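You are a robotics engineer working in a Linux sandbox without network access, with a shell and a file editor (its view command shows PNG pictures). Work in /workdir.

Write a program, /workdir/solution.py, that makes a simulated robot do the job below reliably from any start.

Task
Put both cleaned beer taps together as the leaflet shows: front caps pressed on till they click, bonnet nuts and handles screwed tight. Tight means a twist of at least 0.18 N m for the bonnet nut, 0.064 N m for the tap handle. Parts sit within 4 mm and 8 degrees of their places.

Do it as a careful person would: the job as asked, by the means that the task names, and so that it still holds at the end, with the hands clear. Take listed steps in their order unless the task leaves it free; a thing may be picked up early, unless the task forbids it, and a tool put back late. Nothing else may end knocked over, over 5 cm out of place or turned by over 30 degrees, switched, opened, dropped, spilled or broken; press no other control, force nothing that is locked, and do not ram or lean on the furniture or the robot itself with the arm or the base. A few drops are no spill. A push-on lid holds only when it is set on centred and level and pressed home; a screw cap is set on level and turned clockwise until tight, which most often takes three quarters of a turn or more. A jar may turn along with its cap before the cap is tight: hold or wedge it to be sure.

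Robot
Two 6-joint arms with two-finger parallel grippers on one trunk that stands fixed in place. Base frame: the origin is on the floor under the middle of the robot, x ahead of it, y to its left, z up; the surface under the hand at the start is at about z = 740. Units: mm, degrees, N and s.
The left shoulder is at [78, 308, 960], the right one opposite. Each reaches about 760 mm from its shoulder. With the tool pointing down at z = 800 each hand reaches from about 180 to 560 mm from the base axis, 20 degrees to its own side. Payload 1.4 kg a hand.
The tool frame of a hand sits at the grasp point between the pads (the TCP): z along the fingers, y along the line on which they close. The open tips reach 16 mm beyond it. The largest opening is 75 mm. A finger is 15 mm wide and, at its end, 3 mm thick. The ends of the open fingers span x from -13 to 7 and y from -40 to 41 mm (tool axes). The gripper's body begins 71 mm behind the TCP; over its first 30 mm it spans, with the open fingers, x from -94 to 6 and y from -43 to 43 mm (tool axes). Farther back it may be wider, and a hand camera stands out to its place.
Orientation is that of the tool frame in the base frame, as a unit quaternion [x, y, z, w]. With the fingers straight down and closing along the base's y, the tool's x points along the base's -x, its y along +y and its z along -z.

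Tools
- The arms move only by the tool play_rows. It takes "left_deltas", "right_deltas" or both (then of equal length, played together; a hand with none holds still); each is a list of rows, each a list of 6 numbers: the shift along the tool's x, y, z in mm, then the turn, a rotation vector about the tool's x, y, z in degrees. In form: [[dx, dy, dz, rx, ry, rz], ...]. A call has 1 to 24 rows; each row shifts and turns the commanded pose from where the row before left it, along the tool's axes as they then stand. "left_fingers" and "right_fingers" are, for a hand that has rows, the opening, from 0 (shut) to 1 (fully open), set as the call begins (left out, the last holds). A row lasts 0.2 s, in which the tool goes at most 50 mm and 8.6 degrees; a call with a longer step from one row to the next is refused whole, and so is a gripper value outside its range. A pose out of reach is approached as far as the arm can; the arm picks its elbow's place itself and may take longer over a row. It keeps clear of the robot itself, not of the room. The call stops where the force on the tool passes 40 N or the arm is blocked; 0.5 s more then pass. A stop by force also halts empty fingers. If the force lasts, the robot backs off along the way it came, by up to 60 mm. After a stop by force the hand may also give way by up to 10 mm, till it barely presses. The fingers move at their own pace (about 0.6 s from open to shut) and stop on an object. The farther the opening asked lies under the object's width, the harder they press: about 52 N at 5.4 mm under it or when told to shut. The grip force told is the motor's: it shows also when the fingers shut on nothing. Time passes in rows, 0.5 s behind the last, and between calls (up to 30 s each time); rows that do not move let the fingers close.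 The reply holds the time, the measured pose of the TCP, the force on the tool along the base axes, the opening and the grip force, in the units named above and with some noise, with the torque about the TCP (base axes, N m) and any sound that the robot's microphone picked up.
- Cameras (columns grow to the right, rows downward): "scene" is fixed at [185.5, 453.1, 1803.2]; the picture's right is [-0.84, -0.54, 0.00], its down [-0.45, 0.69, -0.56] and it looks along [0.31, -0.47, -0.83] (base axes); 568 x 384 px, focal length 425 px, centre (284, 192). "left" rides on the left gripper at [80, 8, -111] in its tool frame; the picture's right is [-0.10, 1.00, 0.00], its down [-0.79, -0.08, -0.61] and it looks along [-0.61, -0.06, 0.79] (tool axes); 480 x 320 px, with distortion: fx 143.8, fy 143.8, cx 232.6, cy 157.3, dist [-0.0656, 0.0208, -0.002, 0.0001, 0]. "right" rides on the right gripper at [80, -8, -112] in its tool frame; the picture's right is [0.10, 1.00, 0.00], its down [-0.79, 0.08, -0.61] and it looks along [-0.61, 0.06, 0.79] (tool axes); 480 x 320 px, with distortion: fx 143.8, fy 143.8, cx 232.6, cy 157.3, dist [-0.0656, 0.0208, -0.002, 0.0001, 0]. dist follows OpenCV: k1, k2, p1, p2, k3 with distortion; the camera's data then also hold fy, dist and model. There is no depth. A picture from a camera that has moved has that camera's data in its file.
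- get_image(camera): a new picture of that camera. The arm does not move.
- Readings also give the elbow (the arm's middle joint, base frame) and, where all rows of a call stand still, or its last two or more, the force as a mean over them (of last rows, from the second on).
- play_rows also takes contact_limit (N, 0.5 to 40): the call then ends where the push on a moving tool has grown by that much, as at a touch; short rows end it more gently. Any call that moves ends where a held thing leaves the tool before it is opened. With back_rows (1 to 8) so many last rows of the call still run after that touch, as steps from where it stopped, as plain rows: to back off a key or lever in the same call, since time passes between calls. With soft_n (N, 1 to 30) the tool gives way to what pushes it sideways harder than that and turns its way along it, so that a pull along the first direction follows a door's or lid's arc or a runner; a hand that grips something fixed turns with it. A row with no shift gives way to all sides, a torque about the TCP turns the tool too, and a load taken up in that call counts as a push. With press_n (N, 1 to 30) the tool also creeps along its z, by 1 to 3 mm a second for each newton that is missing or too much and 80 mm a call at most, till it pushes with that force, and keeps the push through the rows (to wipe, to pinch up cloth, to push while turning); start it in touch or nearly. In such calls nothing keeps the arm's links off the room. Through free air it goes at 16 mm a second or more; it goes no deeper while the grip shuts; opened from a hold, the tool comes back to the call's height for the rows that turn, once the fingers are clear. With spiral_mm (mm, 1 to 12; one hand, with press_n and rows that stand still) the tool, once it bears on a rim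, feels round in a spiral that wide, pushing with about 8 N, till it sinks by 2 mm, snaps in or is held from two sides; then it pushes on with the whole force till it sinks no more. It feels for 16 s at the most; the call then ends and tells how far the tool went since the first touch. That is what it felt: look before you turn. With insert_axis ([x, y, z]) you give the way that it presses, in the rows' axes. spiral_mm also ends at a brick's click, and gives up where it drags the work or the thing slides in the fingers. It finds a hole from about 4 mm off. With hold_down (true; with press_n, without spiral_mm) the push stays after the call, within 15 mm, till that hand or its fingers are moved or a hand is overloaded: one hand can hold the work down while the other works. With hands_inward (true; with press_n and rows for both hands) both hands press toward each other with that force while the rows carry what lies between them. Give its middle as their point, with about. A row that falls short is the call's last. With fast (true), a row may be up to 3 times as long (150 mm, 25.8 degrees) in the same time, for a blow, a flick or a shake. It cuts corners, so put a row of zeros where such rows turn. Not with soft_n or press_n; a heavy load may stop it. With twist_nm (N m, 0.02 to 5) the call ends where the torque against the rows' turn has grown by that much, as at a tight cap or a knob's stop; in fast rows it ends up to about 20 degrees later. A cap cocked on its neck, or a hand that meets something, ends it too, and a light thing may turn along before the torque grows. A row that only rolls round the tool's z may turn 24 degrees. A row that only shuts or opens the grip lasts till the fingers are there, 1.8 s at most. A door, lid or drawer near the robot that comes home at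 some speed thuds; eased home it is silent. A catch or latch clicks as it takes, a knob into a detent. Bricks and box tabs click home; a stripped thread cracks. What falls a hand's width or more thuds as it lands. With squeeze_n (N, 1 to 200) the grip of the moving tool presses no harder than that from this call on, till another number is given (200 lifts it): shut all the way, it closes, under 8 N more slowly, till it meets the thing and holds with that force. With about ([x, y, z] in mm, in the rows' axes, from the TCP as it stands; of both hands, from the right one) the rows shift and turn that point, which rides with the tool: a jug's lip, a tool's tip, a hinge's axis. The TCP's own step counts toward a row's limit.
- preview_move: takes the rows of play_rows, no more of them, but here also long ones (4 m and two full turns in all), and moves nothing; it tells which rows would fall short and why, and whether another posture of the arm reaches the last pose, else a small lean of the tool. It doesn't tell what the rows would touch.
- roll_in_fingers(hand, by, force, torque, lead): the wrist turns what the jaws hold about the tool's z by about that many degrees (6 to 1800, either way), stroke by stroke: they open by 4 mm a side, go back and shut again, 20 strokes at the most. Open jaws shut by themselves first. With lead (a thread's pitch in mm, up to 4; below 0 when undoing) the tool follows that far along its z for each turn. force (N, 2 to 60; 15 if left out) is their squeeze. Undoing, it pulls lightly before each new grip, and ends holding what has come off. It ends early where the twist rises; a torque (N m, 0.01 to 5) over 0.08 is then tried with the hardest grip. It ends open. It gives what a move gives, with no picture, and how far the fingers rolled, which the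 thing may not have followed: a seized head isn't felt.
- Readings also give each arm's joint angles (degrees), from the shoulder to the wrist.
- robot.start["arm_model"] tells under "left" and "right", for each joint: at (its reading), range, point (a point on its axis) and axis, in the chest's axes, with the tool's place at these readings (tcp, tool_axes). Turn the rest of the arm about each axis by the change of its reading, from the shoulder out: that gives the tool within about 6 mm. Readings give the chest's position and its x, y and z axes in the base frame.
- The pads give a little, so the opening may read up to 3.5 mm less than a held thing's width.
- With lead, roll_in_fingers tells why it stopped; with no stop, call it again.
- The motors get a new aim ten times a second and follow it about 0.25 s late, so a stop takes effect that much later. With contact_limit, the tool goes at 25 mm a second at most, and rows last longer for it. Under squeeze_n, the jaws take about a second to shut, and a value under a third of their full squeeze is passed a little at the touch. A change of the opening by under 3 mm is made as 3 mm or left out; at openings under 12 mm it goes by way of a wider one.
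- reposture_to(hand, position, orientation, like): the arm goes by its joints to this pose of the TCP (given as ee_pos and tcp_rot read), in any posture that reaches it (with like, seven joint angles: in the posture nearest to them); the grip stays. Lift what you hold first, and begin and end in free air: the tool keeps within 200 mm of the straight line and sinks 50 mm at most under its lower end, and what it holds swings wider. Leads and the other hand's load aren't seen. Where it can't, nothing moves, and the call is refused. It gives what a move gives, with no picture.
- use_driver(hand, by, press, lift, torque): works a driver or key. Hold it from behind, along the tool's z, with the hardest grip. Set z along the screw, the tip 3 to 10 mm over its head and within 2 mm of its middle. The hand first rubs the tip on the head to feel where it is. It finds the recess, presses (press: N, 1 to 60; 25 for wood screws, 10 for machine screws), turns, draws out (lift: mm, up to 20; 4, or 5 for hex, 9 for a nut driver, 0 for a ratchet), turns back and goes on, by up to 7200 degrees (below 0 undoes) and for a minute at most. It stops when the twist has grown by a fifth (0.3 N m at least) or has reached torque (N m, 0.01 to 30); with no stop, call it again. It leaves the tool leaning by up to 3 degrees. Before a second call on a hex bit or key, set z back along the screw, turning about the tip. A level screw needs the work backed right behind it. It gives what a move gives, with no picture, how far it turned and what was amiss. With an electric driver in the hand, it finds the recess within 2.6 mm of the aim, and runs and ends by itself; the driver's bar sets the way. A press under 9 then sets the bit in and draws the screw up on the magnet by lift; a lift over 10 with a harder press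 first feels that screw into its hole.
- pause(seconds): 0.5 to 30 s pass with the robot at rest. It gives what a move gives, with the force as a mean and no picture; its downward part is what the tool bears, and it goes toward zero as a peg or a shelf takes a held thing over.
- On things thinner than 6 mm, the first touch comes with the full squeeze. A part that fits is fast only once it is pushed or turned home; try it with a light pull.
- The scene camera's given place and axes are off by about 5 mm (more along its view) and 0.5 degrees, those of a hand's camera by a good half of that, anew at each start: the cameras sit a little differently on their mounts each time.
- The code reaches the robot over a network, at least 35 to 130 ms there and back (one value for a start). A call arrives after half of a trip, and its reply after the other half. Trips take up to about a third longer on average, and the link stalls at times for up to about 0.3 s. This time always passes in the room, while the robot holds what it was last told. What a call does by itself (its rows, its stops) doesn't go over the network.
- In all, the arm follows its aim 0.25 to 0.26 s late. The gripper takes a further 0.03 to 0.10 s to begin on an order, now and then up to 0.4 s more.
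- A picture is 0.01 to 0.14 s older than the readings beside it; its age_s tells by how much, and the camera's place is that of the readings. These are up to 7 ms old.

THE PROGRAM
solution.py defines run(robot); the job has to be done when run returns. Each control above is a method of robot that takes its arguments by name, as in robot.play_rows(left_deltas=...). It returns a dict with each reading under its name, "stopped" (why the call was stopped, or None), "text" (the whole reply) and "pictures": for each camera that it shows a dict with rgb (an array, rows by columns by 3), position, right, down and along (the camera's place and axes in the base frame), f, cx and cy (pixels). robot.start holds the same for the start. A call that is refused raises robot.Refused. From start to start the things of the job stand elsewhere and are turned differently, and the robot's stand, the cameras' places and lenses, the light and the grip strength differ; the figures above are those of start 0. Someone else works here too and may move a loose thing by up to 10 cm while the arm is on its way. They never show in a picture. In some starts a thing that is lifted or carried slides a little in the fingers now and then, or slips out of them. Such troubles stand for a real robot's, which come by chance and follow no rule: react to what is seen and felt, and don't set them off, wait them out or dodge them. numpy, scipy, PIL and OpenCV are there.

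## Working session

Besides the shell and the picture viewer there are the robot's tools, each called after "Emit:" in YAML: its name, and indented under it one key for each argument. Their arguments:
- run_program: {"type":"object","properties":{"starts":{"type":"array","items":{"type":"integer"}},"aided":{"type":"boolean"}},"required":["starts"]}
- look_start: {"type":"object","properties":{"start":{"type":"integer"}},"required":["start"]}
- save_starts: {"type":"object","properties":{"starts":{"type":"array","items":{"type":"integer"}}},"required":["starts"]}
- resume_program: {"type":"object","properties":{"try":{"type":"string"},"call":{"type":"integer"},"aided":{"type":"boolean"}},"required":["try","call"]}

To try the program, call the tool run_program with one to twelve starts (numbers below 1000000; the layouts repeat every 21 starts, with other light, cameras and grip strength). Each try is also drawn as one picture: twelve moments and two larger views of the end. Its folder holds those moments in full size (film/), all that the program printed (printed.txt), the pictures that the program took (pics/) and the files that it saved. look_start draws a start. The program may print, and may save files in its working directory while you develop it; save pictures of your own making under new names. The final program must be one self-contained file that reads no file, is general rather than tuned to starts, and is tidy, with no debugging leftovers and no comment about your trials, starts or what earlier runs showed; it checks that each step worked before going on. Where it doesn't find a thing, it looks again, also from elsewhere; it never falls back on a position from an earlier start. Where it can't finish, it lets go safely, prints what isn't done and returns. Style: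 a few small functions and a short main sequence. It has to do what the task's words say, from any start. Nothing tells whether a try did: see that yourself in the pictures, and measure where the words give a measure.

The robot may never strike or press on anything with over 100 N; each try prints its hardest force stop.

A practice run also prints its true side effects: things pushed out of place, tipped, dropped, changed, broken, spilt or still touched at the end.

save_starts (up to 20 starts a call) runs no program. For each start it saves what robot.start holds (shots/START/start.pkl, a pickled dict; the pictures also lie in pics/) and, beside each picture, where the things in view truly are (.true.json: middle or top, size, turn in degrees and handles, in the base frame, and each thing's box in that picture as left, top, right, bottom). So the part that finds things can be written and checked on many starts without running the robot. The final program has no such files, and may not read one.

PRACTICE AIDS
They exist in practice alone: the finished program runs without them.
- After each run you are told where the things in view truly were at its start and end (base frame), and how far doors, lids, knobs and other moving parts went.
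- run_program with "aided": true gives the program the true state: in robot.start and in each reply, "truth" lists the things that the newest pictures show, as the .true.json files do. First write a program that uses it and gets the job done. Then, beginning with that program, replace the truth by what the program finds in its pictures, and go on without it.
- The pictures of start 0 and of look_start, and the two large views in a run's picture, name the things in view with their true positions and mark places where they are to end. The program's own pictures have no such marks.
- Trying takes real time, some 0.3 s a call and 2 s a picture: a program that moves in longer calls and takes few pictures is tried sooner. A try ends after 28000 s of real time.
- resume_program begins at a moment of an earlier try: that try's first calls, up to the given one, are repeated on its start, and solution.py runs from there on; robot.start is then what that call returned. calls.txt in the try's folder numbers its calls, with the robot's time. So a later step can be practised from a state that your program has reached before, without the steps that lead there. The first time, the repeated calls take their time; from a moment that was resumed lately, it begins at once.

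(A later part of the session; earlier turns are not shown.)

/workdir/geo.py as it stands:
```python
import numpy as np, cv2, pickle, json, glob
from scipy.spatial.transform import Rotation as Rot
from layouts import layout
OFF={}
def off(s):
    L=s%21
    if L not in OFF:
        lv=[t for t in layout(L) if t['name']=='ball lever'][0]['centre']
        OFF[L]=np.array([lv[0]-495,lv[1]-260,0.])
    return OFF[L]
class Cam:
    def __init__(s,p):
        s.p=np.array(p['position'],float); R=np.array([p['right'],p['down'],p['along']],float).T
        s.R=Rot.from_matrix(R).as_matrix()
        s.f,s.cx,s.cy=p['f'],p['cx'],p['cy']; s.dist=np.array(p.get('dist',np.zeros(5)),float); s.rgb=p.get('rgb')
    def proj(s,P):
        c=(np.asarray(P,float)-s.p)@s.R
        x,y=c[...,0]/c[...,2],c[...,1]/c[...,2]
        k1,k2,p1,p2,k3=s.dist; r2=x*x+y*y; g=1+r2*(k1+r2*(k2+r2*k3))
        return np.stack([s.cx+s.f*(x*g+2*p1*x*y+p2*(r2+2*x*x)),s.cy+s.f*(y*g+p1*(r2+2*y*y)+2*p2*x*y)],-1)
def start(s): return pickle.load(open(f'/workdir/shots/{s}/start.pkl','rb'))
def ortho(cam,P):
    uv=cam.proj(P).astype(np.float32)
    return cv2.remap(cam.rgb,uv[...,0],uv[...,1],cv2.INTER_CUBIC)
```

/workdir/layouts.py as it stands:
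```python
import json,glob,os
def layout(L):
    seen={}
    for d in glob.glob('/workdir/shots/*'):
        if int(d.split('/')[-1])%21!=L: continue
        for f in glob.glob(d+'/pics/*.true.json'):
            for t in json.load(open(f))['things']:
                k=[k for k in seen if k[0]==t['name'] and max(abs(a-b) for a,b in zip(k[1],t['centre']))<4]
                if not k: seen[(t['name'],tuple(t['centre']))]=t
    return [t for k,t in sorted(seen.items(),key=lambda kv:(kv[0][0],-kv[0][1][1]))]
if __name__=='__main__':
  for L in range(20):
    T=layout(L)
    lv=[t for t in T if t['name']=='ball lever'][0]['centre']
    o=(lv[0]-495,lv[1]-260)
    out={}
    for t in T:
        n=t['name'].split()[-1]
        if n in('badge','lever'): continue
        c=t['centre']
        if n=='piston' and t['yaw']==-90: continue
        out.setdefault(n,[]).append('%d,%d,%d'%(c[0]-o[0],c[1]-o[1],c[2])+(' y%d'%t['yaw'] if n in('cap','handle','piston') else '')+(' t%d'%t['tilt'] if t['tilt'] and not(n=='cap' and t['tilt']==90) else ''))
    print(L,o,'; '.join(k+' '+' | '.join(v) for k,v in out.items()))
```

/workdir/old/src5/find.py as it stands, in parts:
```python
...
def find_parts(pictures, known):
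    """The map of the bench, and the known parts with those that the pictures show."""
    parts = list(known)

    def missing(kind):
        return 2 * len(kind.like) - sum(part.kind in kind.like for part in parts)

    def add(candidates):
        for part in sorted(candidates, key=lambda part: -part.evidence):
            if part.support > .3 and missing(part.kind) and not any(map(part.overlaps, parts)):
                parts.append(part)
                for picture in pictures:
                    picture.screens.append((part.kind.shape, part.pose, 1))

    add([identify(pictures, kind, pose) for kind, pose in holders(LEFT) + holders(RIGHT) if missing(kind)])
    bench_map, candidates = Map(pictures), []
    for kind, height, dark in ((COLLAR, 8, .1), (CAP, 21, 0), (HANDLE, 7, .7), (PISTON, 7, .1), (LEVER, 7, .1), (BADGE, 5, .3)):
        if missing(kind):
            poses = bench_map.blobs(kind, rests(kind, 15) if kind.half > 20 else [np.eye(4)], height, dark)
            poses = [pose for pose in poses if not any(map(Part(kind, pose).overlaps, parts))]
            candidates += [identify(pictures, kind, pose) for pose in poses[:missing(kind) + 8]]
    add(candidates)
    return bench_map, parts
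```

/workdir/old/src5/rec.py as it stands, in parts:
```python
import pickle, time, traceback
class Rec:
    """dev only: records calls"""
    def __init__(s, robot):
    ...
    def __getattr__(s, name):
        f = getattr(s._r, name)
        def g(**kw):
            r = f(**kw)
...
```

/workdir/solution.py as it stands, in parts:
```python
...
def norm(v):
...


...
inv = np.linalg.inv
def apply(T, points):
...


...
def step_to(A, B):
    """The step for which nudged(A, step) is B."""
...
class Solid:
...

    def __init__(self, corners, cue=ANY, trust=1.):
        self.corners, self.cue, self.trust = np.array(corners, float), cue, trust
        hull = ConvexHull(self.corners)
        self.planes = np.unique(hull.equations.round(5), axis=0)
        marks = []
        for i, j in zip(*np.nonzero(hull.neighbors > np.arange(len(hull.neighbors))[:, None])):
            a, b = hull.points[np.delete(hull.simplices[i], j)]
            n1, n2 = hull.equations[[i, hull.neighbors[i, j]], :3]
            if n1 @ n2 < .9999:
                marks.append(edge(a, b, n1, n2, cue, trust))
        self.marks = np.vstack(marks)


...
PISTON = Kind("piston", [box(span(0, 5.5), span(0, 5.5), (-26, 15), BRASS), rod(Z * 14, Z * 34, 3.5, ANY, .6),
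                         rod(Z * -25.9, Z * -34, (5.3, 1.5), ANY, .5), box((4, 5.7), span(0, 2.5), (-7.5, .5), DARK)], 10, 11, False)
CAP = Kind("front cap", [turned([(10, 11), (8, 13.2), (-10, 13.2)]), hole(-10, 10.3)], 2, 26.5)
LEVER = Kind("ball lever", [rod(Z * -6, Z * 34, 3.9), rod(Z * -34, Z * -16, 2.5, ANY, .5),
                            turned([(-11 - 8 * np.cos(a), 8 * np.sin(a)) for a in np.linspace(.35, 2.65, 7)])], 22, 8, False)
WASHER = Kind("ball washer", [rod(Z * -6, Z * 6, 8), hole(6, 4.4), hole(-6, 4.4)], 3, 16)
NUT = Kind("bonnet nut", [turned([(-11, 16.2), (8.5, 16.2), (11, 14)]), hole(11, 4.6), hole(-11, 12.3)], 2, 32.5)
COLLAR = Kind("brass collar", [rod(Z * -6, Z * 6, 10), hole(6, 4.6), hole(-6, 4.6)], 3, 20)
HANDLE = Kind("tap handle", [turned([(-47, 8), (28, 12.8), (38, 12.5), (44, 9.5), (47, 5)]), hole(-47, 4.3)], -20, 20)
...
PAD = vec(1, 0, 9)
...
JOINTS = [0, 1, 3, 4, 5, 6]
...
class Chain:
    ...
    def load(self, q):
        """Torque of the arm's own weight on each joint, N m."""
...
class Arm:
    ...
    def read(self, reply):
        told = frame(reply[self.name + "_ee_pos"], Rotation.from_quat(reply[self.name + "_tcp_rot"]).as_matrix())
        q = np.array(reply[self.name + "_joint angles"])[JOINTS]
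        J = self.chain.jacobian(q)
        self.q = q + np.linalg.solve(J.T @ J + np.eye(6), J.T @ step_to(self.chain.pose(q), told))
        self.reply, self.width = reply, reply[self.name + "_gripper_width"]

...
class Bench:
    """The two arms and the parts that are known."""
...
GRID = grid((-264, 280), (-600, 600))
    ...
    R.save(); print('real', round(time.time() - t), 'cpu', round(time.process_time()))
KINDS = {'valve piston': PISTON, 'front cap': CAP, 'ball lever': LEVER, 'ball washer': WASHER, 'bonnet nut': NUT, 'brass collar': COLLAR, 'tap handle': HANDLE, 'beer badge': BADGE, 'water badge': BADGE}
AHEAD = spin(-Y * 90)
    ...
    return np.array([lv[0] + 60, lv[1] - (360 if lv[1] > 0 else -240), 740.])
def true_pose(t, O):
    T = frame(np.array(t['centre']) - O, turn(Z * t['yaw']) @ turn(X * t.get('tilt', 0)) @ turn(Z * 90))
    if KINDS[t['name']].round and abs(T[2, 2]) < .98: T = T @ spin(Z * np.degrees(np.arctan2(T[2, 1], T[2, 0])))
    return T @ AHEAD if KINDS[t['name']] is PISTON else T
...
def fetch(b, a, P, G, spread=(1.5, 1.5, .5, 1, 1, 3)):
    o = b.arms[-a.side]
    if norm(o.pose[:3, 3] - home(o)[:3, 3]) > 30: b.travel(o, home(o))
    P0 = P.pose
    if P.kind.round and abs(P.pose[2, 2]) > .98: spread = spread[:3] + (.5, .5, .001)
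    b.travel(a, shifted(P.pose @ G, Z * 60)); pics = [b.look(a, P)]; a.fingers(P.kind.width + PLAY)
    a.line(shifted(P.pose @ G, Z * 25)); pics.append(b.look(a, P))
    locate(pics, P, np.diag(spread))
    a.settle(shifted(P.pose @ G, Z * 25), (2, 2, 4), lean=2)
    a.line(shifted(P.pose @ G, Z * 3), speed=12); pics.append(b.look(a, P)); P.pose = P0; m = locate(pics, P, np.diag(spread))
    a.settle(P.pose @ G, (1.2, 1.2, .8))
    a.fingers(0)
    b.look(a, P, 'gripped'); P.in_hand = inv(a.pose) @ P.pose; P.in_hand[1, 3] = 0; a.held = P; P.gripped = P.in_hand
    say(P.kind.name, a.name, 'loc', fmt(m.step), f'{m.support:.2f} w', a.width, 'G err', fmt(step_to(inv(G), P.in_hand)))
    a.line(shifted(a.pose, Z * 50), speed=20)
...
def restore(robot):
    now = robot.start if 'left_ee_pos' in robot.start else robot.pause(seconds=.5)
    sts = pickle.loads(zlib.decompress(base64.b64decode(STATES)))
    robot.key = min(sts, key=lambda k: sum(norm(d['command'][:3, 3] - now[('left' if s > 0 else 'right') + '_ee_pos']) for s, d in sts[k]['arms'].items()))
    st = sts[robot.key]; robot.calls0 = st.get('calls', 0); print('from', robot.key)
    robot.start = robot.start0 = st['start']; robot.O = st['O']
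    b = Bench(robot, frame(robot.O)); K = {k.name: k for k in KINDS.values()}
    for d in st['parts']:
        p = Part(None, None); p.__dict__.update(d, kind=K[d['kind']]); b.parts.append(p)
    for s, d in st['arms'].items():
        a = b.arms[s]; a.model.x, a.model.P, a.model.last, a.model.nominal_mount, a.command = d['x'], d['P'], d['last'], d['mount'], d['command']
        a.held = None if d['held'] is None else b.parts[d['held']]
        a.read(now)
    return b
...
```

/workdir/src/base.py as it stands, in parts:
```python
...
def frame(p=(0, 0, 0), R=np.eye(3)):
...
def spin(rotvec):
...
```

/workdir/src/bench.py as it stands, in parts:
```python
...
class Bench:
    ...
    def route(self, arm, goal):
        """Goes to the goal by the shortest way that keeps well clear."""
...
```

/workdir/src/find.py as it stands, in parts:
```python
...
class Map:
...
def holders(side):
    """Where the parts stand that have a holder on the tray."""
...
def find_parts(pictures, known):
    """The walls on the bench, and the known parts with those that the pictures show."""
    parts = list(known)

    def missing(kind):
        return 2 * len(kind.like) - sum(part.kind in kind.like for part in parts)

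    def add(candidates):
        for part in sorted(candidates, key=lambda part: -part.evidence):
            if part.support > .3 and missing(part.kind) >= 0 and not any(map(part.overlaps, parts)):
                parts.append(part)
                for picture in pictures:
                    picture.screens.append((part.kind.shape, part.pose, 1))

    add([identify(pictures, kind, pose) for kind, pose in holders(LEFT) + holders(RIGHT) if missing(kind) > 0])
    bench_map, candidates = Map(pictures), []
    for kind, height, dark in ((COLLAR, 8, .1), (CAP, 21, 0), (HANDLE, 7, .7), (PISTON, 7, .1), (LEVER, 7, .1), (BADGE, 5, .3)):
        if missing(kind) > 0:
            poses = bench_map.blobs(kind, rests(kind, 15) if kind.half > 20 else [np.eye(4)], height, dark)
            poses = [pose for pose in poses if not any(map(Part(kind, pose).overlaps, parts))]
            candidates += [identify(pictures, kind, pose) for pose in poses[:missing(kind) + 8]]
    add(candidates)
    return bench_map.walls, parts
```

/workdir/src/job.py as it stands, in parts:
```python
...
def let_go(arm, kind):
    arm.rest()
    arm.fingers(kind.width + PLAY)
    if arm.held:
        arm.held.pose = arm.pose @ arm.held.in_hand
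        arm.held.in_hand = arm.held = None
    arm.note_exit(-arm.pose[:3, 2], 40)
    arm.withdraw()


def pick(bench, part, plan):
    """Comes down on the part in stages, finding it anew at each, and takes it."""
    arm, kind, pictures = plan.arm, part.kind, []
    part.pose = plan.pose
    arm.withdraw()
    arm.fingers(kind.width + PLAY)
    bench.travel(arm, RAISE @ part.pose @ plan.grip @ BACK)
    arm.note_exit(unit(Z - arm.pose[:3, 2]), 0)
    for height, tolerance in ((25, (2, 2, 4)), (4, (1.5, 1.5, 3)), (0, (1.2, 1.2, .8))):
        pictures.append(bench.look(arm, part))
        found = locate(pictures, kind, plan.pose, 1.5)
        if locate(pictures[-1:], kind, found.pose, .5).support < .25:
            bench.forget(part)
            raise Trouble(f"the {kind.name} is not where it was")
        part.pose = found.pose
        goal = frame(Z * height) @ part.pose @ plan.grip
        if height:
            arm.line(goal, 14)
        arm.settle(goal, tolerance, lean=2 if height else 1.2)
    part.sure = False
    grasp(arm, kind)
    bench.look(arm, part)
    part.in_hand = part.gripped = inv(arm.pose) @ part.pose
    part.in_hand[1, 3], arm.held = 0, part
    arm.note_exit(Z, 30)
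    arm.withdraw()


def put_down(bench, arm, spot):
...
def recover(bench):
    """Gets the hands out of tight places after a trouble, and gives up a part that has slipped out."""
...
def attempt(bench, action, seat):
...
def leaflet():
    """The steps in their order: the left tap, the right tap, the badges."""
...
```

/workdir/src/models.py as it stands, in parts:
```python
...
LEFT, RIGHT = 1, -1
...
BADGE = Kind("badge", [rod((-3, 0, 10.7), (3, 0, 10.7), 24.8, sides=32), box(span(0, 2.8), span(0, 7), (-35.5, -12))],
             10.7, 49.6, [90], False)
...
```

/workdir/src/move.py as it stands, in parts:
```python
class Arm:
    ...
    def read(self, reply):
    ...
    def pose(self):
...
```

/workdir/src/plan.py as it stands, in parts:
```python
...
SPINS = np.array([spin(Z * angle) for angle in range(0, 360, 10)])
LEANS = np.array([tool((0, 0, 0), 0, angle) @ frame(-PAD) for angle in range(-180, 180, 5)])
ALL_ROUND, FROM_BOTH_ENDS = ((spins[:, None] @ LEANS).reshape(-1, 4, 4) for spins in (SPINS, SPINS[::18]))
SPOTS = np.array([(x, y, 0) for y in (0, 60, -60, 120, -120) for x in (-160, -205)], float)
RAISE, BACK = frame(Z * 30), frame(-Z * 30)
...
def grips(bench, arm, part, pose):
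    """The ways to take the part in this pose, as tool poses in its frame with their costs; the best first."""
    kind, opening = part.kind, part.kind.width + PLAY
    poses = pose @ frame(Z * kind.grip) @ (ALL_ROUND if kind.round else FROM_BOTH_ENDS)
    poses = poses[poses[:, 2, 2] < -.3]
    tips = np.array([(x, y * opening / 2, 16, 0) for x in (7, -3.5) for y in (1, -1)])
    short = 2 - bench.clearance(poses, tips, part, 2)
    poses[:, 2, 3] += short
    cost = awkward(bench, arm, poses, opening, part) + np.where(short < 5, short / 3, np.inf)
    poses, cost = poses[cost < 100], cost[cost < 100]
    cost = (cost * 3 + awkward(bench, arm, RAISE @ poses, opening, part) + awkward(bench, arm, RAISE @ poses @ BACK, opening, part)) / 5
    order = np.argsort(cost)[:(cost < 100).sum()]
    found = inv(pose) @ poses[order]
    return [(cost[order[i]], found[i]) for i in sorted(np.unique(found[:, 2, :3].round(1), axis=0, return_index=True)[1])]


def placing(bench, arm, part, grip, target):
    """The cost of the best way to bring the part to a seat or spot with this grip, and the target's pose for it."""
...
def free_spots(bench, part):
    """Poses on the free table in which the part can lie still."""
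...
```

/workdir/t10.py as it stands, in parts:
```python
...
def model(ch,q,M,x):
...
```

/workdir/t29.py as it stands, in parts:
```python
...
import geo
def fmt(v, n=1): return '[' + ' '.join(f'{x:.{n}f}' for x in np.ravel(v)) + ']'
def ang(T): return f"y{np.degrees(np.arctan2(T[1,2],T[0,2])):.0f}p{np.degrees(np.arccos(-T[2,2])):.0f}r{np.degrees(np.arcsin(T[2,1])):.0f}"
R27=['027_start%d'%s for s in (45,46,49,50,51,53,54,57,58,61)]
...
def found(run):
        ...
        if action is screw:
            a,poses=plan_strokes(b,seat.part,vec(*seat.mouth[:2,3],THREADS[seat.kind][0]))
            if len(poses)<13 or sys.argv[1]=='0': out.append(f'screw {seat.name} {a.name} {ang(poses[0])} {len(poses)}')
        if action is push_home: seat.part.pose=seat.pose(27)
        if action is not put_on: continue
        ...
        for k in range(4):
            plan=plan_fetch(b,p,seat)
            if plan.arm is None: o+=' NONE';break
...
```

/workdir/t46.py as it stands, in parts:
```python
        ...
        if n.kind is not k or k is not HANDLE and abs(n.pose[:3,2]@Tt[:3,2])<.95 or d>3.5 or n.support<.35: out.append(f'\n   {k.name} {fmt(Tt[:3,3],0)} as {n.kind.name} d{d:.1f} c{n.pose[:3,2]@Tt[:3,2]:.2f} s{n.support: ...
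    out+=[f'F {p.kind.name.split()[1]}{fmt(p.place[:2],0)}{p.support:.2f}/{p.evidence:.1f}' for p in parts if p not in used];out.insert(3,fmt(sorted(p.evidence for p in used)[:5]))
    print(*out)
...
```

```bash
cd /workdir; export OMP_NUM_THREADS=1 OPENBLAS_NUM_THREADS=1; python3 layouts.py | cut -c1-330; python3 - <<'E'
from t29 import *
w,P=found('028_start64')
for p in P: print(p.kind.name,fmt(p.place,0),fmt(p.pose[:3,2],2),round(p.support,2))
E
```

```text
0 (0.0, 0.0) washer 457,198,756 | 478,-24,746; nut 520,188,761 | 499,-456,761; collar 399,56,746 | 415,-527,746; cap 446,134,763 y-105 | 478,-395,763 y-74; handle 567,260,797 y-90 | 583,-319,761 y31 t86
1 (-50.0, 150.0) washer 557,314,746 | 432,-454,756; nut 521,150,761 | 496,-409,761; collar 466,-65,746 | 538,-228,749 t24; cap 429,152,763 y-81 | 408,-376,763 y-84; handle 556,235,761 y-19 t87 | 567,-340,797 y-90
2 (-50.0, 50.0) washer 508,-106,746 | 548,-588,746; nut 504,176,761 | 487,-414,761; collar 563,350,746 | 662,-540,746; cap 447,165,763 y-98 | 412,-426,763 y-101; handle 567,243,761 y96 t87 | 567,-340,797 y-90
3 (-50.0, 100.0) washer 589,-14,752 | 466,-162,746; nut 460,143,761 | 515,-391,761; collar 671,233,746 | 382,-379,756; cap 470,212,763 y-85 | 427,-426,763 y-60; handle 549,215,761 y-97 t87 | 567,-340,797 y-90
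4 (-50.0, 150.0) washer 395,202,756; nut 431,151,761 | 526,-468,761; collar 694,-72,746 | 663,-379,746; cap 432,200,768 y-90 | 403,-432,760 y11 t180; handle 486,183,761 y-91 t87 | 548,-377,761 y87 t87
5 (-50.0, 50.0) washer 468,1,746 | 578,-526,746 t180; nut 493,149,761 | 501,-388,761; collar 429,-84,746 | 328,-408,746; cap 423,175,763 y-111 | 481,-440,763 y-106; handle 567,260,797 y-90 | 567,-340,797 y-90
6 (0.0, 100.0) washer 518,322,746 | 435,-206,746; nut 480,148,761 | 472,-455,761; collar 369,119,746 | 620,-390,746; cap 407,230,764 y-87 | 427,-358,763 y92; handle 580,203,761 y104 t86 | 567,-369,761 y48 t87; piston 425,-339,767 y-88
7 (0.0, 0.0) washer 325,-545,746; nut 483,176,761 | 478,-446,761; collar 448,-26,746 | 447,-158,746; cap 422,154,764 y66 | 489,-382,763 y-103; handle 578,250,761 y113 t87 | 578,-367,761 y-104 t87
8 (-50.0, 100.0) washer 481,-141,746; nut 488,189,761 | 473,-449,761; collar 474,339,746 | 654,-382,746; cap 501,139,763 y-120 | 460,-356,763 y76; handle 537,236,761 y-93 t87 | 557,-374,761 y33 t87; piston 425,-339,767 y-87
9 (-50.0, 0.0) washer 509,-42,746 | 602,-292,748 t90; nut 471,148,761 | 492,-420,761; collar 493,-6,746 | 639,-390,746 t180; cap 476,203,763 y-102 | 416,-441,763 y-88; handle 587,234,761 y69 t86 | 567,-340,797 y-90
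10 (0.0, 100.0) washer 495,-24,746 | 421,-537,746; nut 489,169,761 | 477,-412,761; collar 386,-129,746 | 512,-238,746; cap 431,142,763 y-70 | 418,-436,763 y-68; handle 581,226,761 y-1 t86 | 567,-340,797 y-90
11 (-50.0, 50.0) washer 465,-524,746; nut 501,159,761 | 495,-427,761; collar 449,-19,746 | 334,-372,746; cap 428,147,763 y-112 | 428,-424,763 y-108; handle 578,231,761 y-105 t87 | 550,-322,761 y126 t87
12 (-50.0, 50.0) washer 479,-224,746; nut 503,174,761 | 486,-449,761; collar 724,198,746 | 329,-232,746; cap 437,169,763 y-80 | 534,-389,763 y-102; handle 552,269,761 y-126 t87 | 567,-340,797 y-90
13 (-50.0, 100.0) washer 338,79,746 | 606,-332,756; nut 454,151,761 | 434,-456,761; collar 489,-96,746 | 510,-571,746; cap 519,146,763 y-97 | 531,-409,763 y-69; handle 568,224,761 y28 t87 | 567,-340,797 y-90
14 (-50.0, 50.0) washer 463,-46,746 | 482,-217,746; nut 523,151,761 | 497,-449,761; collar 482,369,746 | 458,-177,746; cap 464,165,763 y-118 | 408,-413,763 y-92; handle 571,230,761 y-164 t87 | 567,-340,797 y-90
15 (0.0, 100.0) washer 501,-248,746 | 316,-411,746; nut 504,148,761 | 482,-420,761; collar 426,4,746 | 618,-491,751 t41; cap 482,213,763 y-80 | 413,-433,763 y-75; handle 590,234,761 y-65 t86 | 562,-378,761 y-62 t87
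16 (-50.0, 50.0) washer 509,-172,746; nut 507,130,761 | 439,-454,761; collar 419,-7,746 | 563,-497,756; cap 425,170,763 y-82 | 458,-391,763 y-91; handle 550,250,761 y100 t87 | 564,-383,761 y142 t87
17 (0.0, -50.0) washer 523,152,756 | 450,-538,746; nut 495,201,761 | 497,-400,761; collar 475,-41,746 | 441,-167,746; cap 431,166,763 y-96 | 477,-454,763 y-74; handle 567,260,797 y-90 | 567,-340,797 y-90
18 (-50.0, 150.0) washer 338,152,746 | 362,-35,746; nut 505,197,761 | 515,-398,761; collar 647,114,746 | 474,-205,746; cap 408,230,760 y-164 t180 | 426,-433,763 y-75; handle 567,260,797 y-90 | 567,-340,797 y-90; piston 425,260,767 y-91
19 (-50.0, 100.0) washer 357,-48,746 | 527,-88,748 t90; nut 505,188,761 | 492,-449,761; collar 477,47,746 | 367,-213,746; cap 443,149,763 y-91 | 443,-399,768 y-83 t91; handle 567,260,797 y-90 | 589,-371,761 y-109 t87; piston 425,259,767 y-69
tap handle [12 -240 58] [0.01 0.01 1.00] 0.76
badge [12 260 48] [0.00 -0.00 1.00] 0.73
piston [-130 -240 28] [-1.00 -0.01 -0.02] 0.63
badge [12 -340 47] [0.00 0.01 1.00] 0.65
piston [-130 360 29] [-1.00 -0.01 0.03] 0.62
ball lever [-60 -240 48] [-0.01 -0.00 1.00] 0.59
ball lever [-60 360 48] [-0.01 -0.01 1.00] 0.51
tap handle [1 336 22] [-0.95 0.32 0.04] 0.58
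brass collar [-87 35 6] [-0.00 -0.01 1.00] 0.67
bonnet nut [-58 -309 21] [-0.04 -0.01 1.00] 0.46
bonnet nut [-35 250 22] [-0.01 0.01 1.00] 0.5
ball washer [-122 -353 15] [-0.00 -0.02 1.00] 0.58
front cap [-126 252 24] [-0.99 -0.17 0.02] 0.53
brass collar [-16 -127 9] [-0.39 -0.03 0.92] 0.62
front cap [-148 -276 24] [-1.00 -0.10 0.00] 0.54
tap handle [-14 388 6] [1.00 -0.08 -0.02] 0.43
ball washer [3 415 5] [0.01 -0.02 1.00] 0.64
```

```bash
cd /workdir; export OMP_NUM_THREADS=1 OPENBLAS_NUM_THREADS=1; cat > sub.py <<'E'
def sub(f,a,b):
    f='/workdir/src/%s.py'%f if '.' not in f else f
    s=open(f).read();assert s.count(a)==1,(f,a,s.count(a));open(f,'w').write(s.replace(a,b))
E
python3 - <<'E'
from sub import sub
sub('find','if part.support > .3 and missing(part.kind) >= 0 and','if part.support > .3 and missing(part.kind) and')
sub('find','holders(RIGHT) if missing(kind) > 0])','holders(RIGHT) if missing(kind)])')
sub('find','        if missing(kind) > 0:\n','        if missing(kind):\n')
sub('find','return 2 * len(kind.like) - sum(part.kind in kind.like for part in parts)','return max(2 * len(kind.like) - sum(part.kind in kind.like for part in parts), 0)')
sub('plan','''ALL_ROUND, FROM_BOTH_ENDS = ((spins[:, None] @ LEANS).reshape(-1, 4, 4) for spins in (SPINS, SPINS[::18]))
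''','''ROUND_THE_RIM = np.array([spin(X * angle) @ end for angle in range(-40, 41, 10) for end in SPINS[::18]])
''')
sub('plan','''    poses = pose @ frame(Z * kind.grip) @ (ALL_ROUND if kind.round else FROM_BOTH_ENDS)
    poses = poses[poses[:, 2, 2] < -.3]
''','''    turns = SPINS if kind.round else ROUND_THE_RIM if kind is BADGE else SPINS[::18]
    poses = pose @ frame(Z * kind.grip) @ turns[:, None] @ LEANS
    poses = poses[poses[..., 2, 2] < -.3]
''')
sub('plan','np.unique(found[:, 2, :3].round(1), axis=0, return_index=True)[1])]','np.unique(found[:, 2, :3].round(1), axis=0, return_index=True)[1])]')
sub('t29.py','''            if len(poses)<13''','''            seat.part.pose=seat.pose(THREADS[seat.kind][1])
            if len(poses)<13''')
E
rm cache/*; (python3 t29.py 9 0 1 2 3 4 5 6 7 8 9 > o0.txt 2>&1 & python3 t29.py 9 10 11 12 13 14 15 16 17 18 19 > o1.txt 2>&1; wait); cat o0.txt o1.txt | cut -c1-260
```

```text
L1 1s
L3 1s
  left ball washer [34 86 12] [-0.0 0.1 1.0] NONE
L4 3s
  right front cap [-153 -332 20] [0.0 0.0 -1.0] | 12 r y98p40r2>y90p50r-0 to [-160 0][0.0 1.0 0.0] | 3 l y-90p45r0>y0p45r0
  missing right brass collar
L6 2s
  left tap handle [24 303 22] [-1.0 0.0 0.1] | 10 l y-33p26r-15>y40p65r-0
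  right piston [-129 -237 28] [-1.0 -0.0 0.0] NONE
  right tap handle [11 -270 22] [-0.7 -0.7 0.0] NONE
L7 2s
  left tap handle [23 350 22] [-0.7 -0.7 0.1] | 13 l y40p47r-6>y-45p46r-0 to [-205 60][-0.7 0.7 0.1] | 4 r y-45p32r0>y30p55r0
L8 1s
L9 3s
  right front cap [-138 -341 24] [1.0 -0.0 0.0] | 12 r y-3p38r-1>y90p35r-0 to [-160 60][0.0 1.0 0.0] | 3 l y-90p45r-0>y-10p46r-10
  right ball washer [47 -194 6] [0.5 -0.0 0.9] NONE
L11 1s
L12 1s
L15 1s
L16 2s
  left tap handle [-6 351 22] [0.2 -1.0 0.1] | 11 l y28p25r24>y-30p80r-0
  right tap handle [10 -283 23] [0.8 -0.6 0.1] | 13 r y-35p43r2>y45p44r-0 to [-160 60][0.7 0.7 0.1] | 4 l y-135p32r-0>y-40p55r-0
L18 9s
  left front cap [-147 330 20] [0.0 -0.0 -1.0] | 69 l y-0p36r-0>y-50p35r-0 to [-160 -60][-0.0 0.0 -1.0] | 69 l y-50p45r-0>y-50p45r-0 to [-160 -60][-0.0 0.0 -1.0] | 69 l y-50p45r-0>y-50p45r-0 to [-160 -60][-0.0 0.0 -1.0] | 69 l y-50p45r-0>y-50p45r-0 to [-160 -6
L19 1s
  right ball washer [-27 11 8] [-1.0 -0.0 -0.0] NONE
  right tap handle [34 -271 21] [1.0 -0.1 0.0] | 17 r y158p3r1>y0p85r0
```

```bash
cd /workdir; ls runs/028_start64/pics | head -8; head -c 600 runs/028_start64/pics/$(ls runs/028_start64/pics | sed -n 3p); echo; head -12 runs/028_start64/calls.txt; sed -n 1,200p src/rec.py | wc -l
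```

```text
000_left.json
000_left.png
000_right.json
000_right.png
000_scene.json
000_scene.png
003_left.json
003_left.png
{"position": [194.8, -451.7, 1123.3], "right": [-0.0848, 0.9964, -0.0077], "down": [0.7929, 0.0722, 0.6051], "along": [0.6035, 0.0452, -0.7961], "f": 143.8, "cx": 232.6, "cy": 157.3, "fy": 143.8, "dist": [-0.0656, 0.0208, -0.002, 0.0001, 0], "model": "radial", "age_s": 0.026}
1 1.9 s reposture_to
2 3.1 s reposture_to
3 3.1 s get_image
4 3.4 s get_image
5 6.2 s play_rows
6 6.3 s get_image
7 9.2 s play_rows
8 9.2 s get_image
9 11.9 s play_rows
10 12.0 s get_image
11 14.4 s play_rows
12 14.5 s get_image
19
```

```bash
cd /workdir; cat >> src/job.py <<'E'
def clear_hands(bench):
    """Lays down what is still in a hand and takes both hands out of the way."""
    for arm in sorted(bench.arms.values(), key=lambda arm: not arm.held):
        with contextlib.suppress(Trouble):
            recover(bench)
            if arm.held:
                spots = free_spots(bench, arm.held)
                put_down(bench, arm, min(spots, key=lambda spot: placing(bench, arm, arm.held, inv(arm.held.in_hand), spot)[0]))
            bench.route(arm, arm.home)


def run(robot):
    bench, steps = Bench(robot), leaflet()
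    try:
        while steps:
            attempt(bench, *steps[0])
            steps.pop(0)
    except Trouble:
        print("Not done:", ", ".join(dict.fromkeys(seat.name for _, seat in steps)))
    clear_hands(bench)
E
cat > src/aid.py <<'E'


# ================================================================ dev only
import pickle, time, traceback, zlib, base64
KINDS = {'valve piston': PISTON, 'front cap': CAP, 'ball lever': LEVER, 'ball washer': WASHER, 'bonnet nut': NUT, 'brass collar': COLLAR, 'tap handle': HANDLE, 'beer badge': BADGE, 'water badge': BADGE}
BYNAME = {k.name: k for k in KINDS.values()}
class Rec:
    def __init__(s, robot):
        s._r = robot; s.start = robot.start; s.n = 0; s.Refused = robot.Refused; s.log = []; s.lines = []; s.states = {}; s.truth = robot.start.get('truth', []); s.t = 0; s.O = None
    def __getattr__(s, name):
        f = getattr(s._r, name)
        def g(**kw):
            try: r = f(**kw)
            except s.Refused as e: say('REFUSED', name, e); raise
            s.n += 1; s.t = r.get('time_s', s.t); s.truth = r.get('truth', s.truth)
            s.log.append((s.n, name, kw, {k: v for k, v in r.items() if k != 'pictures'}))
            odd = [l for l in r.get('text', '').splitlines() if not l.startswith(('left', 'right', 'time_s', 'chest'))] if name != 'get_image' else []
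            if odd or r.get('stopped'): say('   !', name, r.get('stopped'), *odd)
            return r
        return g
    def save(s):
        pickle.dump(dict(log=s.log, O=s.O, states=s.states, start={k: v for k, v in s.start.items() if k != 'pictures'}), open('log.pkl', 'wb'))
        open('dev.txt', 'w').write('\n'.join(s.lines) + '\n')
def fmt(v, n=1): return '[' + ' '.join(f'{x:.{n}f}' for x in np.ravel(v)) + ']'
def ang(T): return f"y{np.degrees(np.arctan2(T[1,2],T[0,2])):.0f}p{np.degrees(np.arccos(-T[2,2])):.0f}r{np.degrees(np.arcsin(T[2,1])):.0f}"
def say(*a): REC.lines.append(f'{REC.n} {REC.t:.0f}s ' + ' '.join(map(str, a)))
def origin(truth):
    lv = [t['centre'] for t in truth if t['name'] == 'ball lever']
    return np.array([lv[0][0] + 60, lv[0][1] - (360 if lv[0][1] > 0 else -240), 740.]) if lv else None
def tr(P, place=None):
    place = P.place if place is None else place
    T = [t for t in REC.truth if KINDS.get(t['name']) in P.kind.like]
    if not T or REC.O is None: return '-'
    t = min(T, key=lambda t: norm(t['centre'] - REC.O - place))
    return f"T{'' if KINDS[t['name']] is P.kind else t['name']}{fmt(t['centre'] - REC.O, 0)}y{t['yaw']:.0f}t{t.get('tilt', 0):.0f}"
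def wrap(owner, name, after=None, before=None):
    f = owner[name] if isinstance(owner, dict) else getattr(owner, name)
    def g(*a, **k):
        if before: before(*a, **k)
        r = f(*a, **k)
        if after: after(r, *a, **k)
        return r
    owner.__setitem__(name, g) if isinstance(owner, dict) else setattr(owner, name, g)
def state(b, steps):
    idx = lambda p: b.parts.index(p) if p in b.parts else None
    return copy.deepcopy(dict(n=REC.n, O=REC.O, left=len(steps), walls=zlib.compress(np.uint8(b.walls.clip(0, 250)).tobytes()), surveys=b.surveys, stale=b.stale,
        parts=[dict(vars(p), kind=p.kind.name) for p in b.parts], seat=idx(steps[0][1].part) if steps else None,
        arms={s: dict({k: v for k, v in vars(a).items() if k not in ('robot', 'reply')}, chain=vars(a.chain), model={k: v for k, v in vars(a.model).items() if k != 'chain'}, held=idx(a.held)) for s, a in b.arms.items()}))
def revive(st, robot):
    def make(c, d, **k):
        o = c.__new__(c); o.__dict__.update(d, **k); return o
    b = make(Bench, dict(surveys=st['surveys'], stale=st['stale'], walls=np.float32(np.frombuffer(zlib.decompress(st['walls']), np.uint8)).reshape(GRID.shape[:2])))
    b.parts = [make(Part, d, kind=BYNAME[d['kind']]) for d in st['parts']]; b.arms = {}
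    for s, d in st['arms'].items():
        chain = make(Chain, d['chain'])
        b.arms[s] = make(Arm, d, robot=robot, chain=chain, model=make(Calibration, d['model'], chain=chain), held=None if d['held'] is None else b.parts[d['held']])
    steps = leaflet()[len(leaflet()) - st['left']:]
    if st['seat'] is not None: steps[0][1].part = b.parts[st['seat']]
    return b, steps
def trace():
    G = globals()
    def pic(p, b, a, *at):
        REC.log[-1][3]['pic'] = (a.name, p.pose, a.pose, a.width, a.model.support, [(q.kind.name, q.pose, q in at) for q in b.parts])
        if a.model.support < .4: say('   unplaced', a.name, f'{a.model.support:.2f}')
    wrap(Bench, 'look', pic)
    wrap(Bench, 'survey', lambda r, b: say('survey', *[f'{p.kind.name.split()[-1]}{fmt(p.place, 0)}{p.support:.2f}' for p in b.parts if not p.fitted]))
    wrap(Bench, 'inspect', lambda r, b, p: say('  inspect', p.kind.name, 'sure' if p.sure else 'GONE', fmt(p.place), fmt(p.pose[:3, 2], 2), f'{p.support:.2f}', tr(p)))
    wrap(G, 'plan_fetch', lambda r, b, p, s: say('  plan', f'{r.cost:.1f}', r.arm and (r.arm.name + ' ' + ang(r.pose @ r.grip) + ('' if r.target is s else ' DETOUR ' + fmt(r.target.pose[:3, 3], 0) + fmt(r.target.pose[:3, 2])))))
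    wrap(G, 'grasp', lambda r, a, k, sq=200: sq == 200 and say('  grasp', a.width, fmt(apply(a.pose, PAD))))
    wrap(G, 'pick', lambda r, b, p, pl: say('  picked', fmt(p.place), tr(p), 'Gerr', fmt(step_to(inv(pl.grip), p.in_hand))))
    def watched(m, b, a):
        p = a.held; old = getattr(p, 'g0', p.gripped); p.g0 = p.gripped
        if abs(old - p.gripped).max() > .01 and REC.n - getattr(p, 'n0', 0) < 60: say('   SLID', fmt(step_to(old, p.gripped)), fmt(p.place), tr(p))
        p.n0 = REC.n; REC.watch = f'{m.support:.2f}'
    wrap(Bench, 'watch', watched)
    wrap(G, 'aim', lambda r, b, a, goal, tip: say('  aim', fmt(step_to(goal @ frame(tip), a.held.pose @ frame(tip))), REC.watch, fmt(a.held.place), tr(a.held), ang(a.pose)))
    def inserted(r, b, a, s): say('  in', fmt(step_to(s.pose(), a.pose @ a.held.in_hand)[:3]))
    wrap(G, 'insert', inserted)
    wrap(Arm, 'withdraw', None, lambda a: a.held and a.exit and a.held.place[2] > 90 and say('   out from', fmt((a.pose @ a.held.in_hand)[:3, 3])))
    wrap(G, 'check', lambda r, b, a, p, T: say('  check', tr(p), REC.match))
    wrap(Match, '__init__', lambda r, m, *a, **k: setattr(REC, 'match', f'{m.support:.2f} {fmt(m.step[:3])}'))
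    wrap(G, 'plan_strokes', lambda r, *a: say('  strokes', r[0].name, ang(r[1][0]), len(r[1])))
    def ran(r, a, path, relax=True):
        if not relax:
            if 'twist' not in REC.lines[-1]: say('  twist')
            REC.lines[-1] += f" {a.reply[a.name + '_wrist_torque'][2] * 100:.0f}"
    wrap(Arm, 'run', ran)
    wrap(G, 'push_home', lambda r, b, s: say('  pushed', tr(s.part)))
    wrap(G, 'recover', None, lambda b: say('TROUBLE', REC.trouble, REC.match))
    wrap(Trouble, '__init__', lambda r, t, *a: setattr(REC, 'trouble', a and a[0]))
def begin(robot):
    global REC
    REC = Rec(robot); REC.match = REC.trouble = ''; trace()
    if 'STATES' not in globals():
        REC.O = origin(REC.truth); return Bench(REC), leaflet()
    now = robot.start if 'left_ee_pos' in robot.start else robot.pause(seconds=.5)
    sts = pickle.loads(zlib.decompress(base64.b64decode(STATES)))
    key = min(sts, key=lambda k: sum(norm(d['q'] - np.array(now[d['name'] + '_joint angles'])[JOINTS]) for d in sts[k]['arms'].values()))
    st = sts[key]; REC.n, REC.O = st['n'] + (now is not robot.start), st['O']; print('from', key)
    b, steps = revive(st, REC)
    for a in b.arms.values(): a.read(now)
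    return b, steps
def run(robot):
    t = time.time()
    try:
        bench, steps = begin(robot); stop = globals().get('STOP', 99)
        try:
            while steps and stop:
                REC.states[len(leaflet()) - len(steps)] = state(bench, steps); say(f'#{len(leaflet()) - len(steps)}', steps[0][0].__name__, steps[0][1].name)
                attempt(bench, *steps[0]); steps.pop(0); stop -= 1
        except Trouble: print('NOT DONE', steps[0][1].name); say('NOT DONE', REC.trouble)
        clear_hands(bench); say('END')
    except Exception: traceback.print_exc(); say(traceback.format_exc())
    REC.save(); print('real', round(time.time() - t), 'cpu', round(time.process_time()))
E
cat > st.sh <<'E'
#!/usr/bin/env python3
"""st.sh RUN STEP [RUN STEP ...] [stop=N]"""
import sys,pickle,zlib,base64
out={};A=[a for a in sys.argv[1:] if '=' not in a];stop=[a[5:] for a in sys.argv if a.startswith('stop=')]
for run,k in zip(A[::2],A[1::2]):
    st=out[f'{run}#{k}']=pickle.load(open(f'/workdir/runs/{run}/log.pkl','rb'))['states'][int(k)];print(run,k,'call',st['n'])
open('/workdir/src/st.py','w').write('\nSTATES = %r\n'%base64.b64encode(zlib.compress(pickle.dumps(out)))+''.join(f'STOP = {s}\n' for s in stop))
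E
cat > mk.sh <<'E'
#!/bin/sh
cd /workdir/src; for f in base vision models arm move find bench plan job "$@"; do cat $f.py; done > ../solution.py; cd ..; python3 -c "import ast;ast.parse(open('solution.py').read())" && wc -l solution.py
E
cp old/src5/aid.py src/aid5.py; sed -i 's/^def true_pose/def true_pose/' src/aid5.py
python3 - <<'E'
from sub import sub
sub('job','''def leaflet():
    """The steps in their order: the left tap, the right tap, the badges."""''','''def leaflet():
    """The steps in their order: the left tap, the right tap, the badges."""''')
E
./mk.sh aid; python3 -m pyflakes solution.py 2>/dev/null | head
```

```text
1543 solution.py
```

Emit:
run_program:
  starts: [84,89,94,101]
  aided: true

```text
start 84: the program ran to its end; ended at 4552 s after 3171 calls; force stops 0; side effects: none; picture: runs/029_start84/film.png
truly, at the start (base frame, mm): valve piston middle [425.0, 260.0, 767.0], turned -90.0 degrees; ball lever middle [495.0, 260.0, 788.0], turned -90.0 degrees; brass collar middle [399.0, 56.0, 746.0], turned -64.0 degrees; beer badge middle [567.0, 160.0, 787.0], turned -90.0 degrees; valve piston middle [425.0, -340.0, 767.0], turned -90.0 degrees; ball lever middle [495.0, -340.0, 788.0], turned -90.0 degrees; ball washer middle [478.0, -24.0, 746.0], turned -47.0 degrees; brass collar middle [415.0, -527.0, 746.0], turned -25.0 degrees; water badge middle [567.0, -440.0, 787.0], turned -90.0 degrees; front cap middle [446.0, 134.0, 763.0], turned -105.0 degrees; bonnet nut middle [520.0, 188.0, 761.0], turned -57.0 degrees; tap handle middle [567.0, 260.0, 797.0], turned -90.0 degrees; front cap middle [478.0, -395.0, 763.0], turned -74.0 degrees; bonnet nut middle [499.0, -456.0, 761.0], turned -151.0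 degrees; tap handle middle [583.0, -319.0, 761.0], turned 31.0 degrees
truly, at the end (base frame, mm): ball washer middle [457.0, 198.0, 756.0], turned -84.0 degrees; brass collar middle [555.0, -42.0, 886.0], turned -82.0 degrees; beer badge middle [567.0, 160.0, 787.0], turned -90.0 degrees; ball lever middle [555.0, -158.0, 870.0], turned -100.0 degrees; brass collar middle [415.0, -527.0, 746.0], turned -25.0 degrees; water badge middle [567.0, -440.0, 787.0], turned -90.0 degrees; front cap middle [523.0, -42.0, 840.0], turned -90.0 degrees; bonnet nut middle [555.0, -42.0, 869.0], turned -94.0 degrees; tap handle middle [555.0, -42.0, 940.0], turned -114.0 degrees; front cap middle [523.0, -158.0, 840.0], turned -90.0 degrees; bonnet nut middle [499.0, -456.0, 761.0], turned -151.0 degrees; tap handle middle [583.0, -319.0, 761.0], turned 31.0 degrees
left ball lever: the ball lever does not go on
left ball lever: the ball lever does not go on
left ball lever: the ball lever does not go on
right piston: the piston does not go on
right ball lever: the ball lever does not go on
right ball lever: the ball lever does not go on
right ball washer: the fingers missed the ball washer
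right ball washer: the fingers missed the ball washer
right ball washer: the fingers missed the ball washer
right ball washer: the fingers missed the ball washer
right ball washer: the fingers missed the ball washer
right ball washer: the fingers missed the ball washer
NOT DONE right ball washer
real 6853 cpu 114

start 89: the program ran to its end; ended at 1128 s after 808 calls; force stops 0; side effects: none; picture: runs/029_start89/film.png
truly, at the start (base frame, mm): valve piston middle [375.0, 310.0, 767.0], turned -90.0 degrees; ball lever middle [445.0, 310.0, 788.0], turned -90.0 degrees; ball washer middle [418.0, 51.0, 746.0], turned 60.0 degrees; brass collar middle [379.0, -34.0, 746.0], turned -75.0 degrees; beer badge middle [517.0, 210.0, 787.0], turned -90.0 degrees; valve piston middle [375.0, -290.0, 767.0], turned -90.0 degrees; ball lever middle [445.0, -290.0, 788.0], turned -90.0 degrees; ball washer middle [528.0, -476.0, 746.0], turned -15.0 degrees; brass collar middle [278.0, -358.0, 746.0], turned 21.0 degrees; water badge middle [517.0, -390.0, 787.0], turned -90.0 degrees; front cap middle [373.0, 225.0, 763.0], turned -111.0 degrees; bonnet nut middle [443.0, 199.0, 761.0], turned 32.0 degrees; tap handle middle [517.0, 310.0, 797.0], turned -90.0 degrees; front cap middle [431.0, -390.0, 763.0], turned -106.0 degrees; bonnet nut middle [451.0, -338.0, 761.0], turned 83.0 degrees; tap handle middle [517.0, -290.0, 797.0], turned -90.0 degrees
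truly, at the end (base frame, mm): ball lever middle [384.0, -27.0, 752.0], turned -156.0 degrees; ball washer middle [418.0, 51.0, 746.0], turned 60.0 degrees; brass collar middle [364.0, -38.0, 746.0], turned -69.0 degrees; beer badge middle [517.0, 210.0, 787.0], turned -90.0 degrees; valve piston middle [375.0, -290.0, 767.0], turned -90.0 degrees; ball lever middle [445.0, -290.0, 788.0], turned -90.0 degrees; ball washer middle [528.0, -476.0, 746.0], turned -15.0 degrees; brass collar middle [278.0, -358.0, 746.0], turned 21.0 degrees; water badge middle [517.0, -390.0, 787.0], turned -90.0 degrees; front cap middle [473.0, 8.0, 840.0], turned -90.0 degrees; bonnet nut middle [443.0, 199.0, 761.0], turned 32.0 degrees; tap handle middle [517.0, 310.0, 797.0], turned -90.0 degrees; front cap middle [431.0, -390.0, 763.0], turned -106.0 degrees; bonnet nut middle [451.0, -338.0, 761.0], turned 83.0 degrees; tap handle middle [517.0, -290.0, 797.0], turned -90.0 degrees
left ball lever: the ball lever does not go on
left ball lever: the ball lever does not go on
left ball lever: the ball lever is not at its place
left ball lever: no way to take the ball lever
left ball lever: no way to take the ball lever
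left ball lever: no way to take the ball lever
NOT DONE left ball lever
real 1860 cpu 63

start 94: the program ran to its end; ended at 705 s after 443 calls; force stops 0; side effects: none; picture: runs/029_start94/film.png
truly, at the start (base frame, mm): valve piston middle [425.0, 360.0, 767.0], turned -90.0 degrees; ball lever middle [495.0, 360.0, 788.0], turned -90.0 degrees; ball washer middle [495.0, 76.0, 746.0], turned -7.0 degrees; brass collar middle [386.0, -29.0, 746.0], turned -178.0 degrees; beer badge middle [567.0, 260.0, 787.0], turned -90.0 degrees; valve piston middle [425.0, -240.0, 767.0], turned -90.0 degrees; ball lever middle [495.0, -240.0, 788.0], turned -90.0 degrees; ball washer middle [421.0, -437.0, 746.0], turned 65.0 degrees; brass collar middle [512.0, -138.0, 746.0], turned -33.0 degrees; water badge middle [567.0, -340.0, 787.0], turned -90.0 degrees; front cap middle [431.0, 242.0, 763.0], turned -70.0 degrees; bonnet nut middle [489.0, 269.0, 761.0], turned -126.0 degrees; tap handle middle [581.0, 326.0, 761.0], turned -1.0 degrees; front cap middle [418.0, -336.0, 763.0], turned -68.0 degrees; bonnet nut middle [477.0, -312.0, 761.0], turned -80.0 degrees; tap handle middle [567.0, -240.0, 797.0], turned -90.0 degrees
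truly, at the end (base frame, mm): brass collar middle [386.0, -29.0, 746.0], turned -178.0 degrees; beer badge middle [567.0, 260.0, 787.0], turned -90.0 degrees; valve piston middle [425.0, -240.0, 767.0], turned -90.0 degrees; ball lever middle [495.0, -240.0, 788.0], turned -90.0 degrees; ball washer middle [421.0, -437.0, 746.0], turned 65.0 degrees; brass collar middle [554.0, 57.0, 886.0], turned -8.0 degrees; water badge middle [567.0, -340.0, 787.0], turned -90.0 degrees; front cap middle [523.0, 58.0, 840.0], turned -90.0 degrees; bonnet nut middle [555.0, 58.0, 869.0], turned -174.0 degrees; tap handle middle [555.0, 58.0, 945.0], turned 78.0 degrees; front cap middle [418.0, -336.0, 763.0], turned -68.0 degrees; bonnet nut middle [477.0, -312.0, 761.0], turned -80.0 degrees; tap handle middle [567.0, -240.0, 797.0], turned -90.0 degrees
left tap handle: the tap handle does not sit right
left tap handle: no clear way
left tap handle: no clear way
left tap handle: no clear way
left tap handle: no clear way
left tap handle: no clear way
NOT DONE left tap handle
real 1031 cpu 49

start 101: the program ran to its end; ended at 3537 s after 2453 calls; force stops 0; side effects: tap badge1 is still touched; picture: runs/029_start101/film.png
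truly, at the start (base frame, mm): valve piston middle [425.0, 210.0, 767.0], turned -90.0 degrees; ball lever middle [495.0, 210.0, 788.0], turned -90.0 degrees; brass collar middle [441.0, -217.0, 746.0], turned -148.0 degrees; beer badge middle [567.0, 110.0, 787.0], turned -90.0 degrees; valve piston middle [425.0, -390.0, 767.0], turned -90.0 degrees; ball lever middle [495.0, -390.0, 788.0], turned -90.0 degrees; ball washer middle [450.0, -588.0, 746.0], turned 114.0 degrees; brass collar middle [475.0, -91.0, 746.0], turned 11.0 degrees; water badge middle [567.0, -490.0, 787.0], turned -90.0 degrees; front cap middle [431.0, 116.0, 763.0], turned -96.0 degrees; bonnet nut middle [495.0, 151.0, 761.0], turned -29.0 degrees; tap handle middle [567.0, 210.0, 797.0], turned -90.0 degrees; front cap middle [477.0, -504.0, 763.0], turned -74.0 degrees; bonnet nut middle [497.0, -450.0, 761.0], turned -103.0 degrees; tap handle middle [567.0, -390.0, 797.0], turned -90.0 degrees
truly, at the end (base frame, mm): brass collar middle [555.0, -209.0, 886.0], turned -148.0 degrees; beer badge middle [611.0, -38.0, 888.0], turned -91.0 degrees; brass collar middle [555.0, -92.0, 886.0], turned 3.0 degrees; water badge middle [599.0, -262.0, 923.0], turned -88.0 degrees; front cap middle [523.0, -92.0, 840.0], turned -90.0 degrees; bonnet nut middle [555.0, -92.0, 869.0], turned -22.0 degrees; tap handle middle [555.0, -92.0, 940.0], turned -119.0 degrees; front cap middle [523.0, -208.0, 840.0], turned -90.0 degrees; bonnet nut middle [555.0, -208.0, 869.0], turned -90.0 degrees; tap handle middle [555.0, -209.0, 940.0], turned -75.0 degrees; leaflet middle [801.0, -446.0, 873.0], turned -108.0 degrees
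left ball lever: the ball lever does not go on
left bonnet nut: stopped in row 7 (left hand): the held thing left the tool; the commanded pose is now the measured one
right ball lever: the ball lever does not go on
right ball lever: the ball lever does not go on
right ball lever: the ball lever does not go on
right badge: a pose is out of reach
right badge: a pose is out of reach
right badge: a pose is out of reach
right badge: a pose is out of reach
right badge: a pose is out of reach
right badge: a pose is out of reach
NOT DONE right badge
real 5801 cpu 131
```

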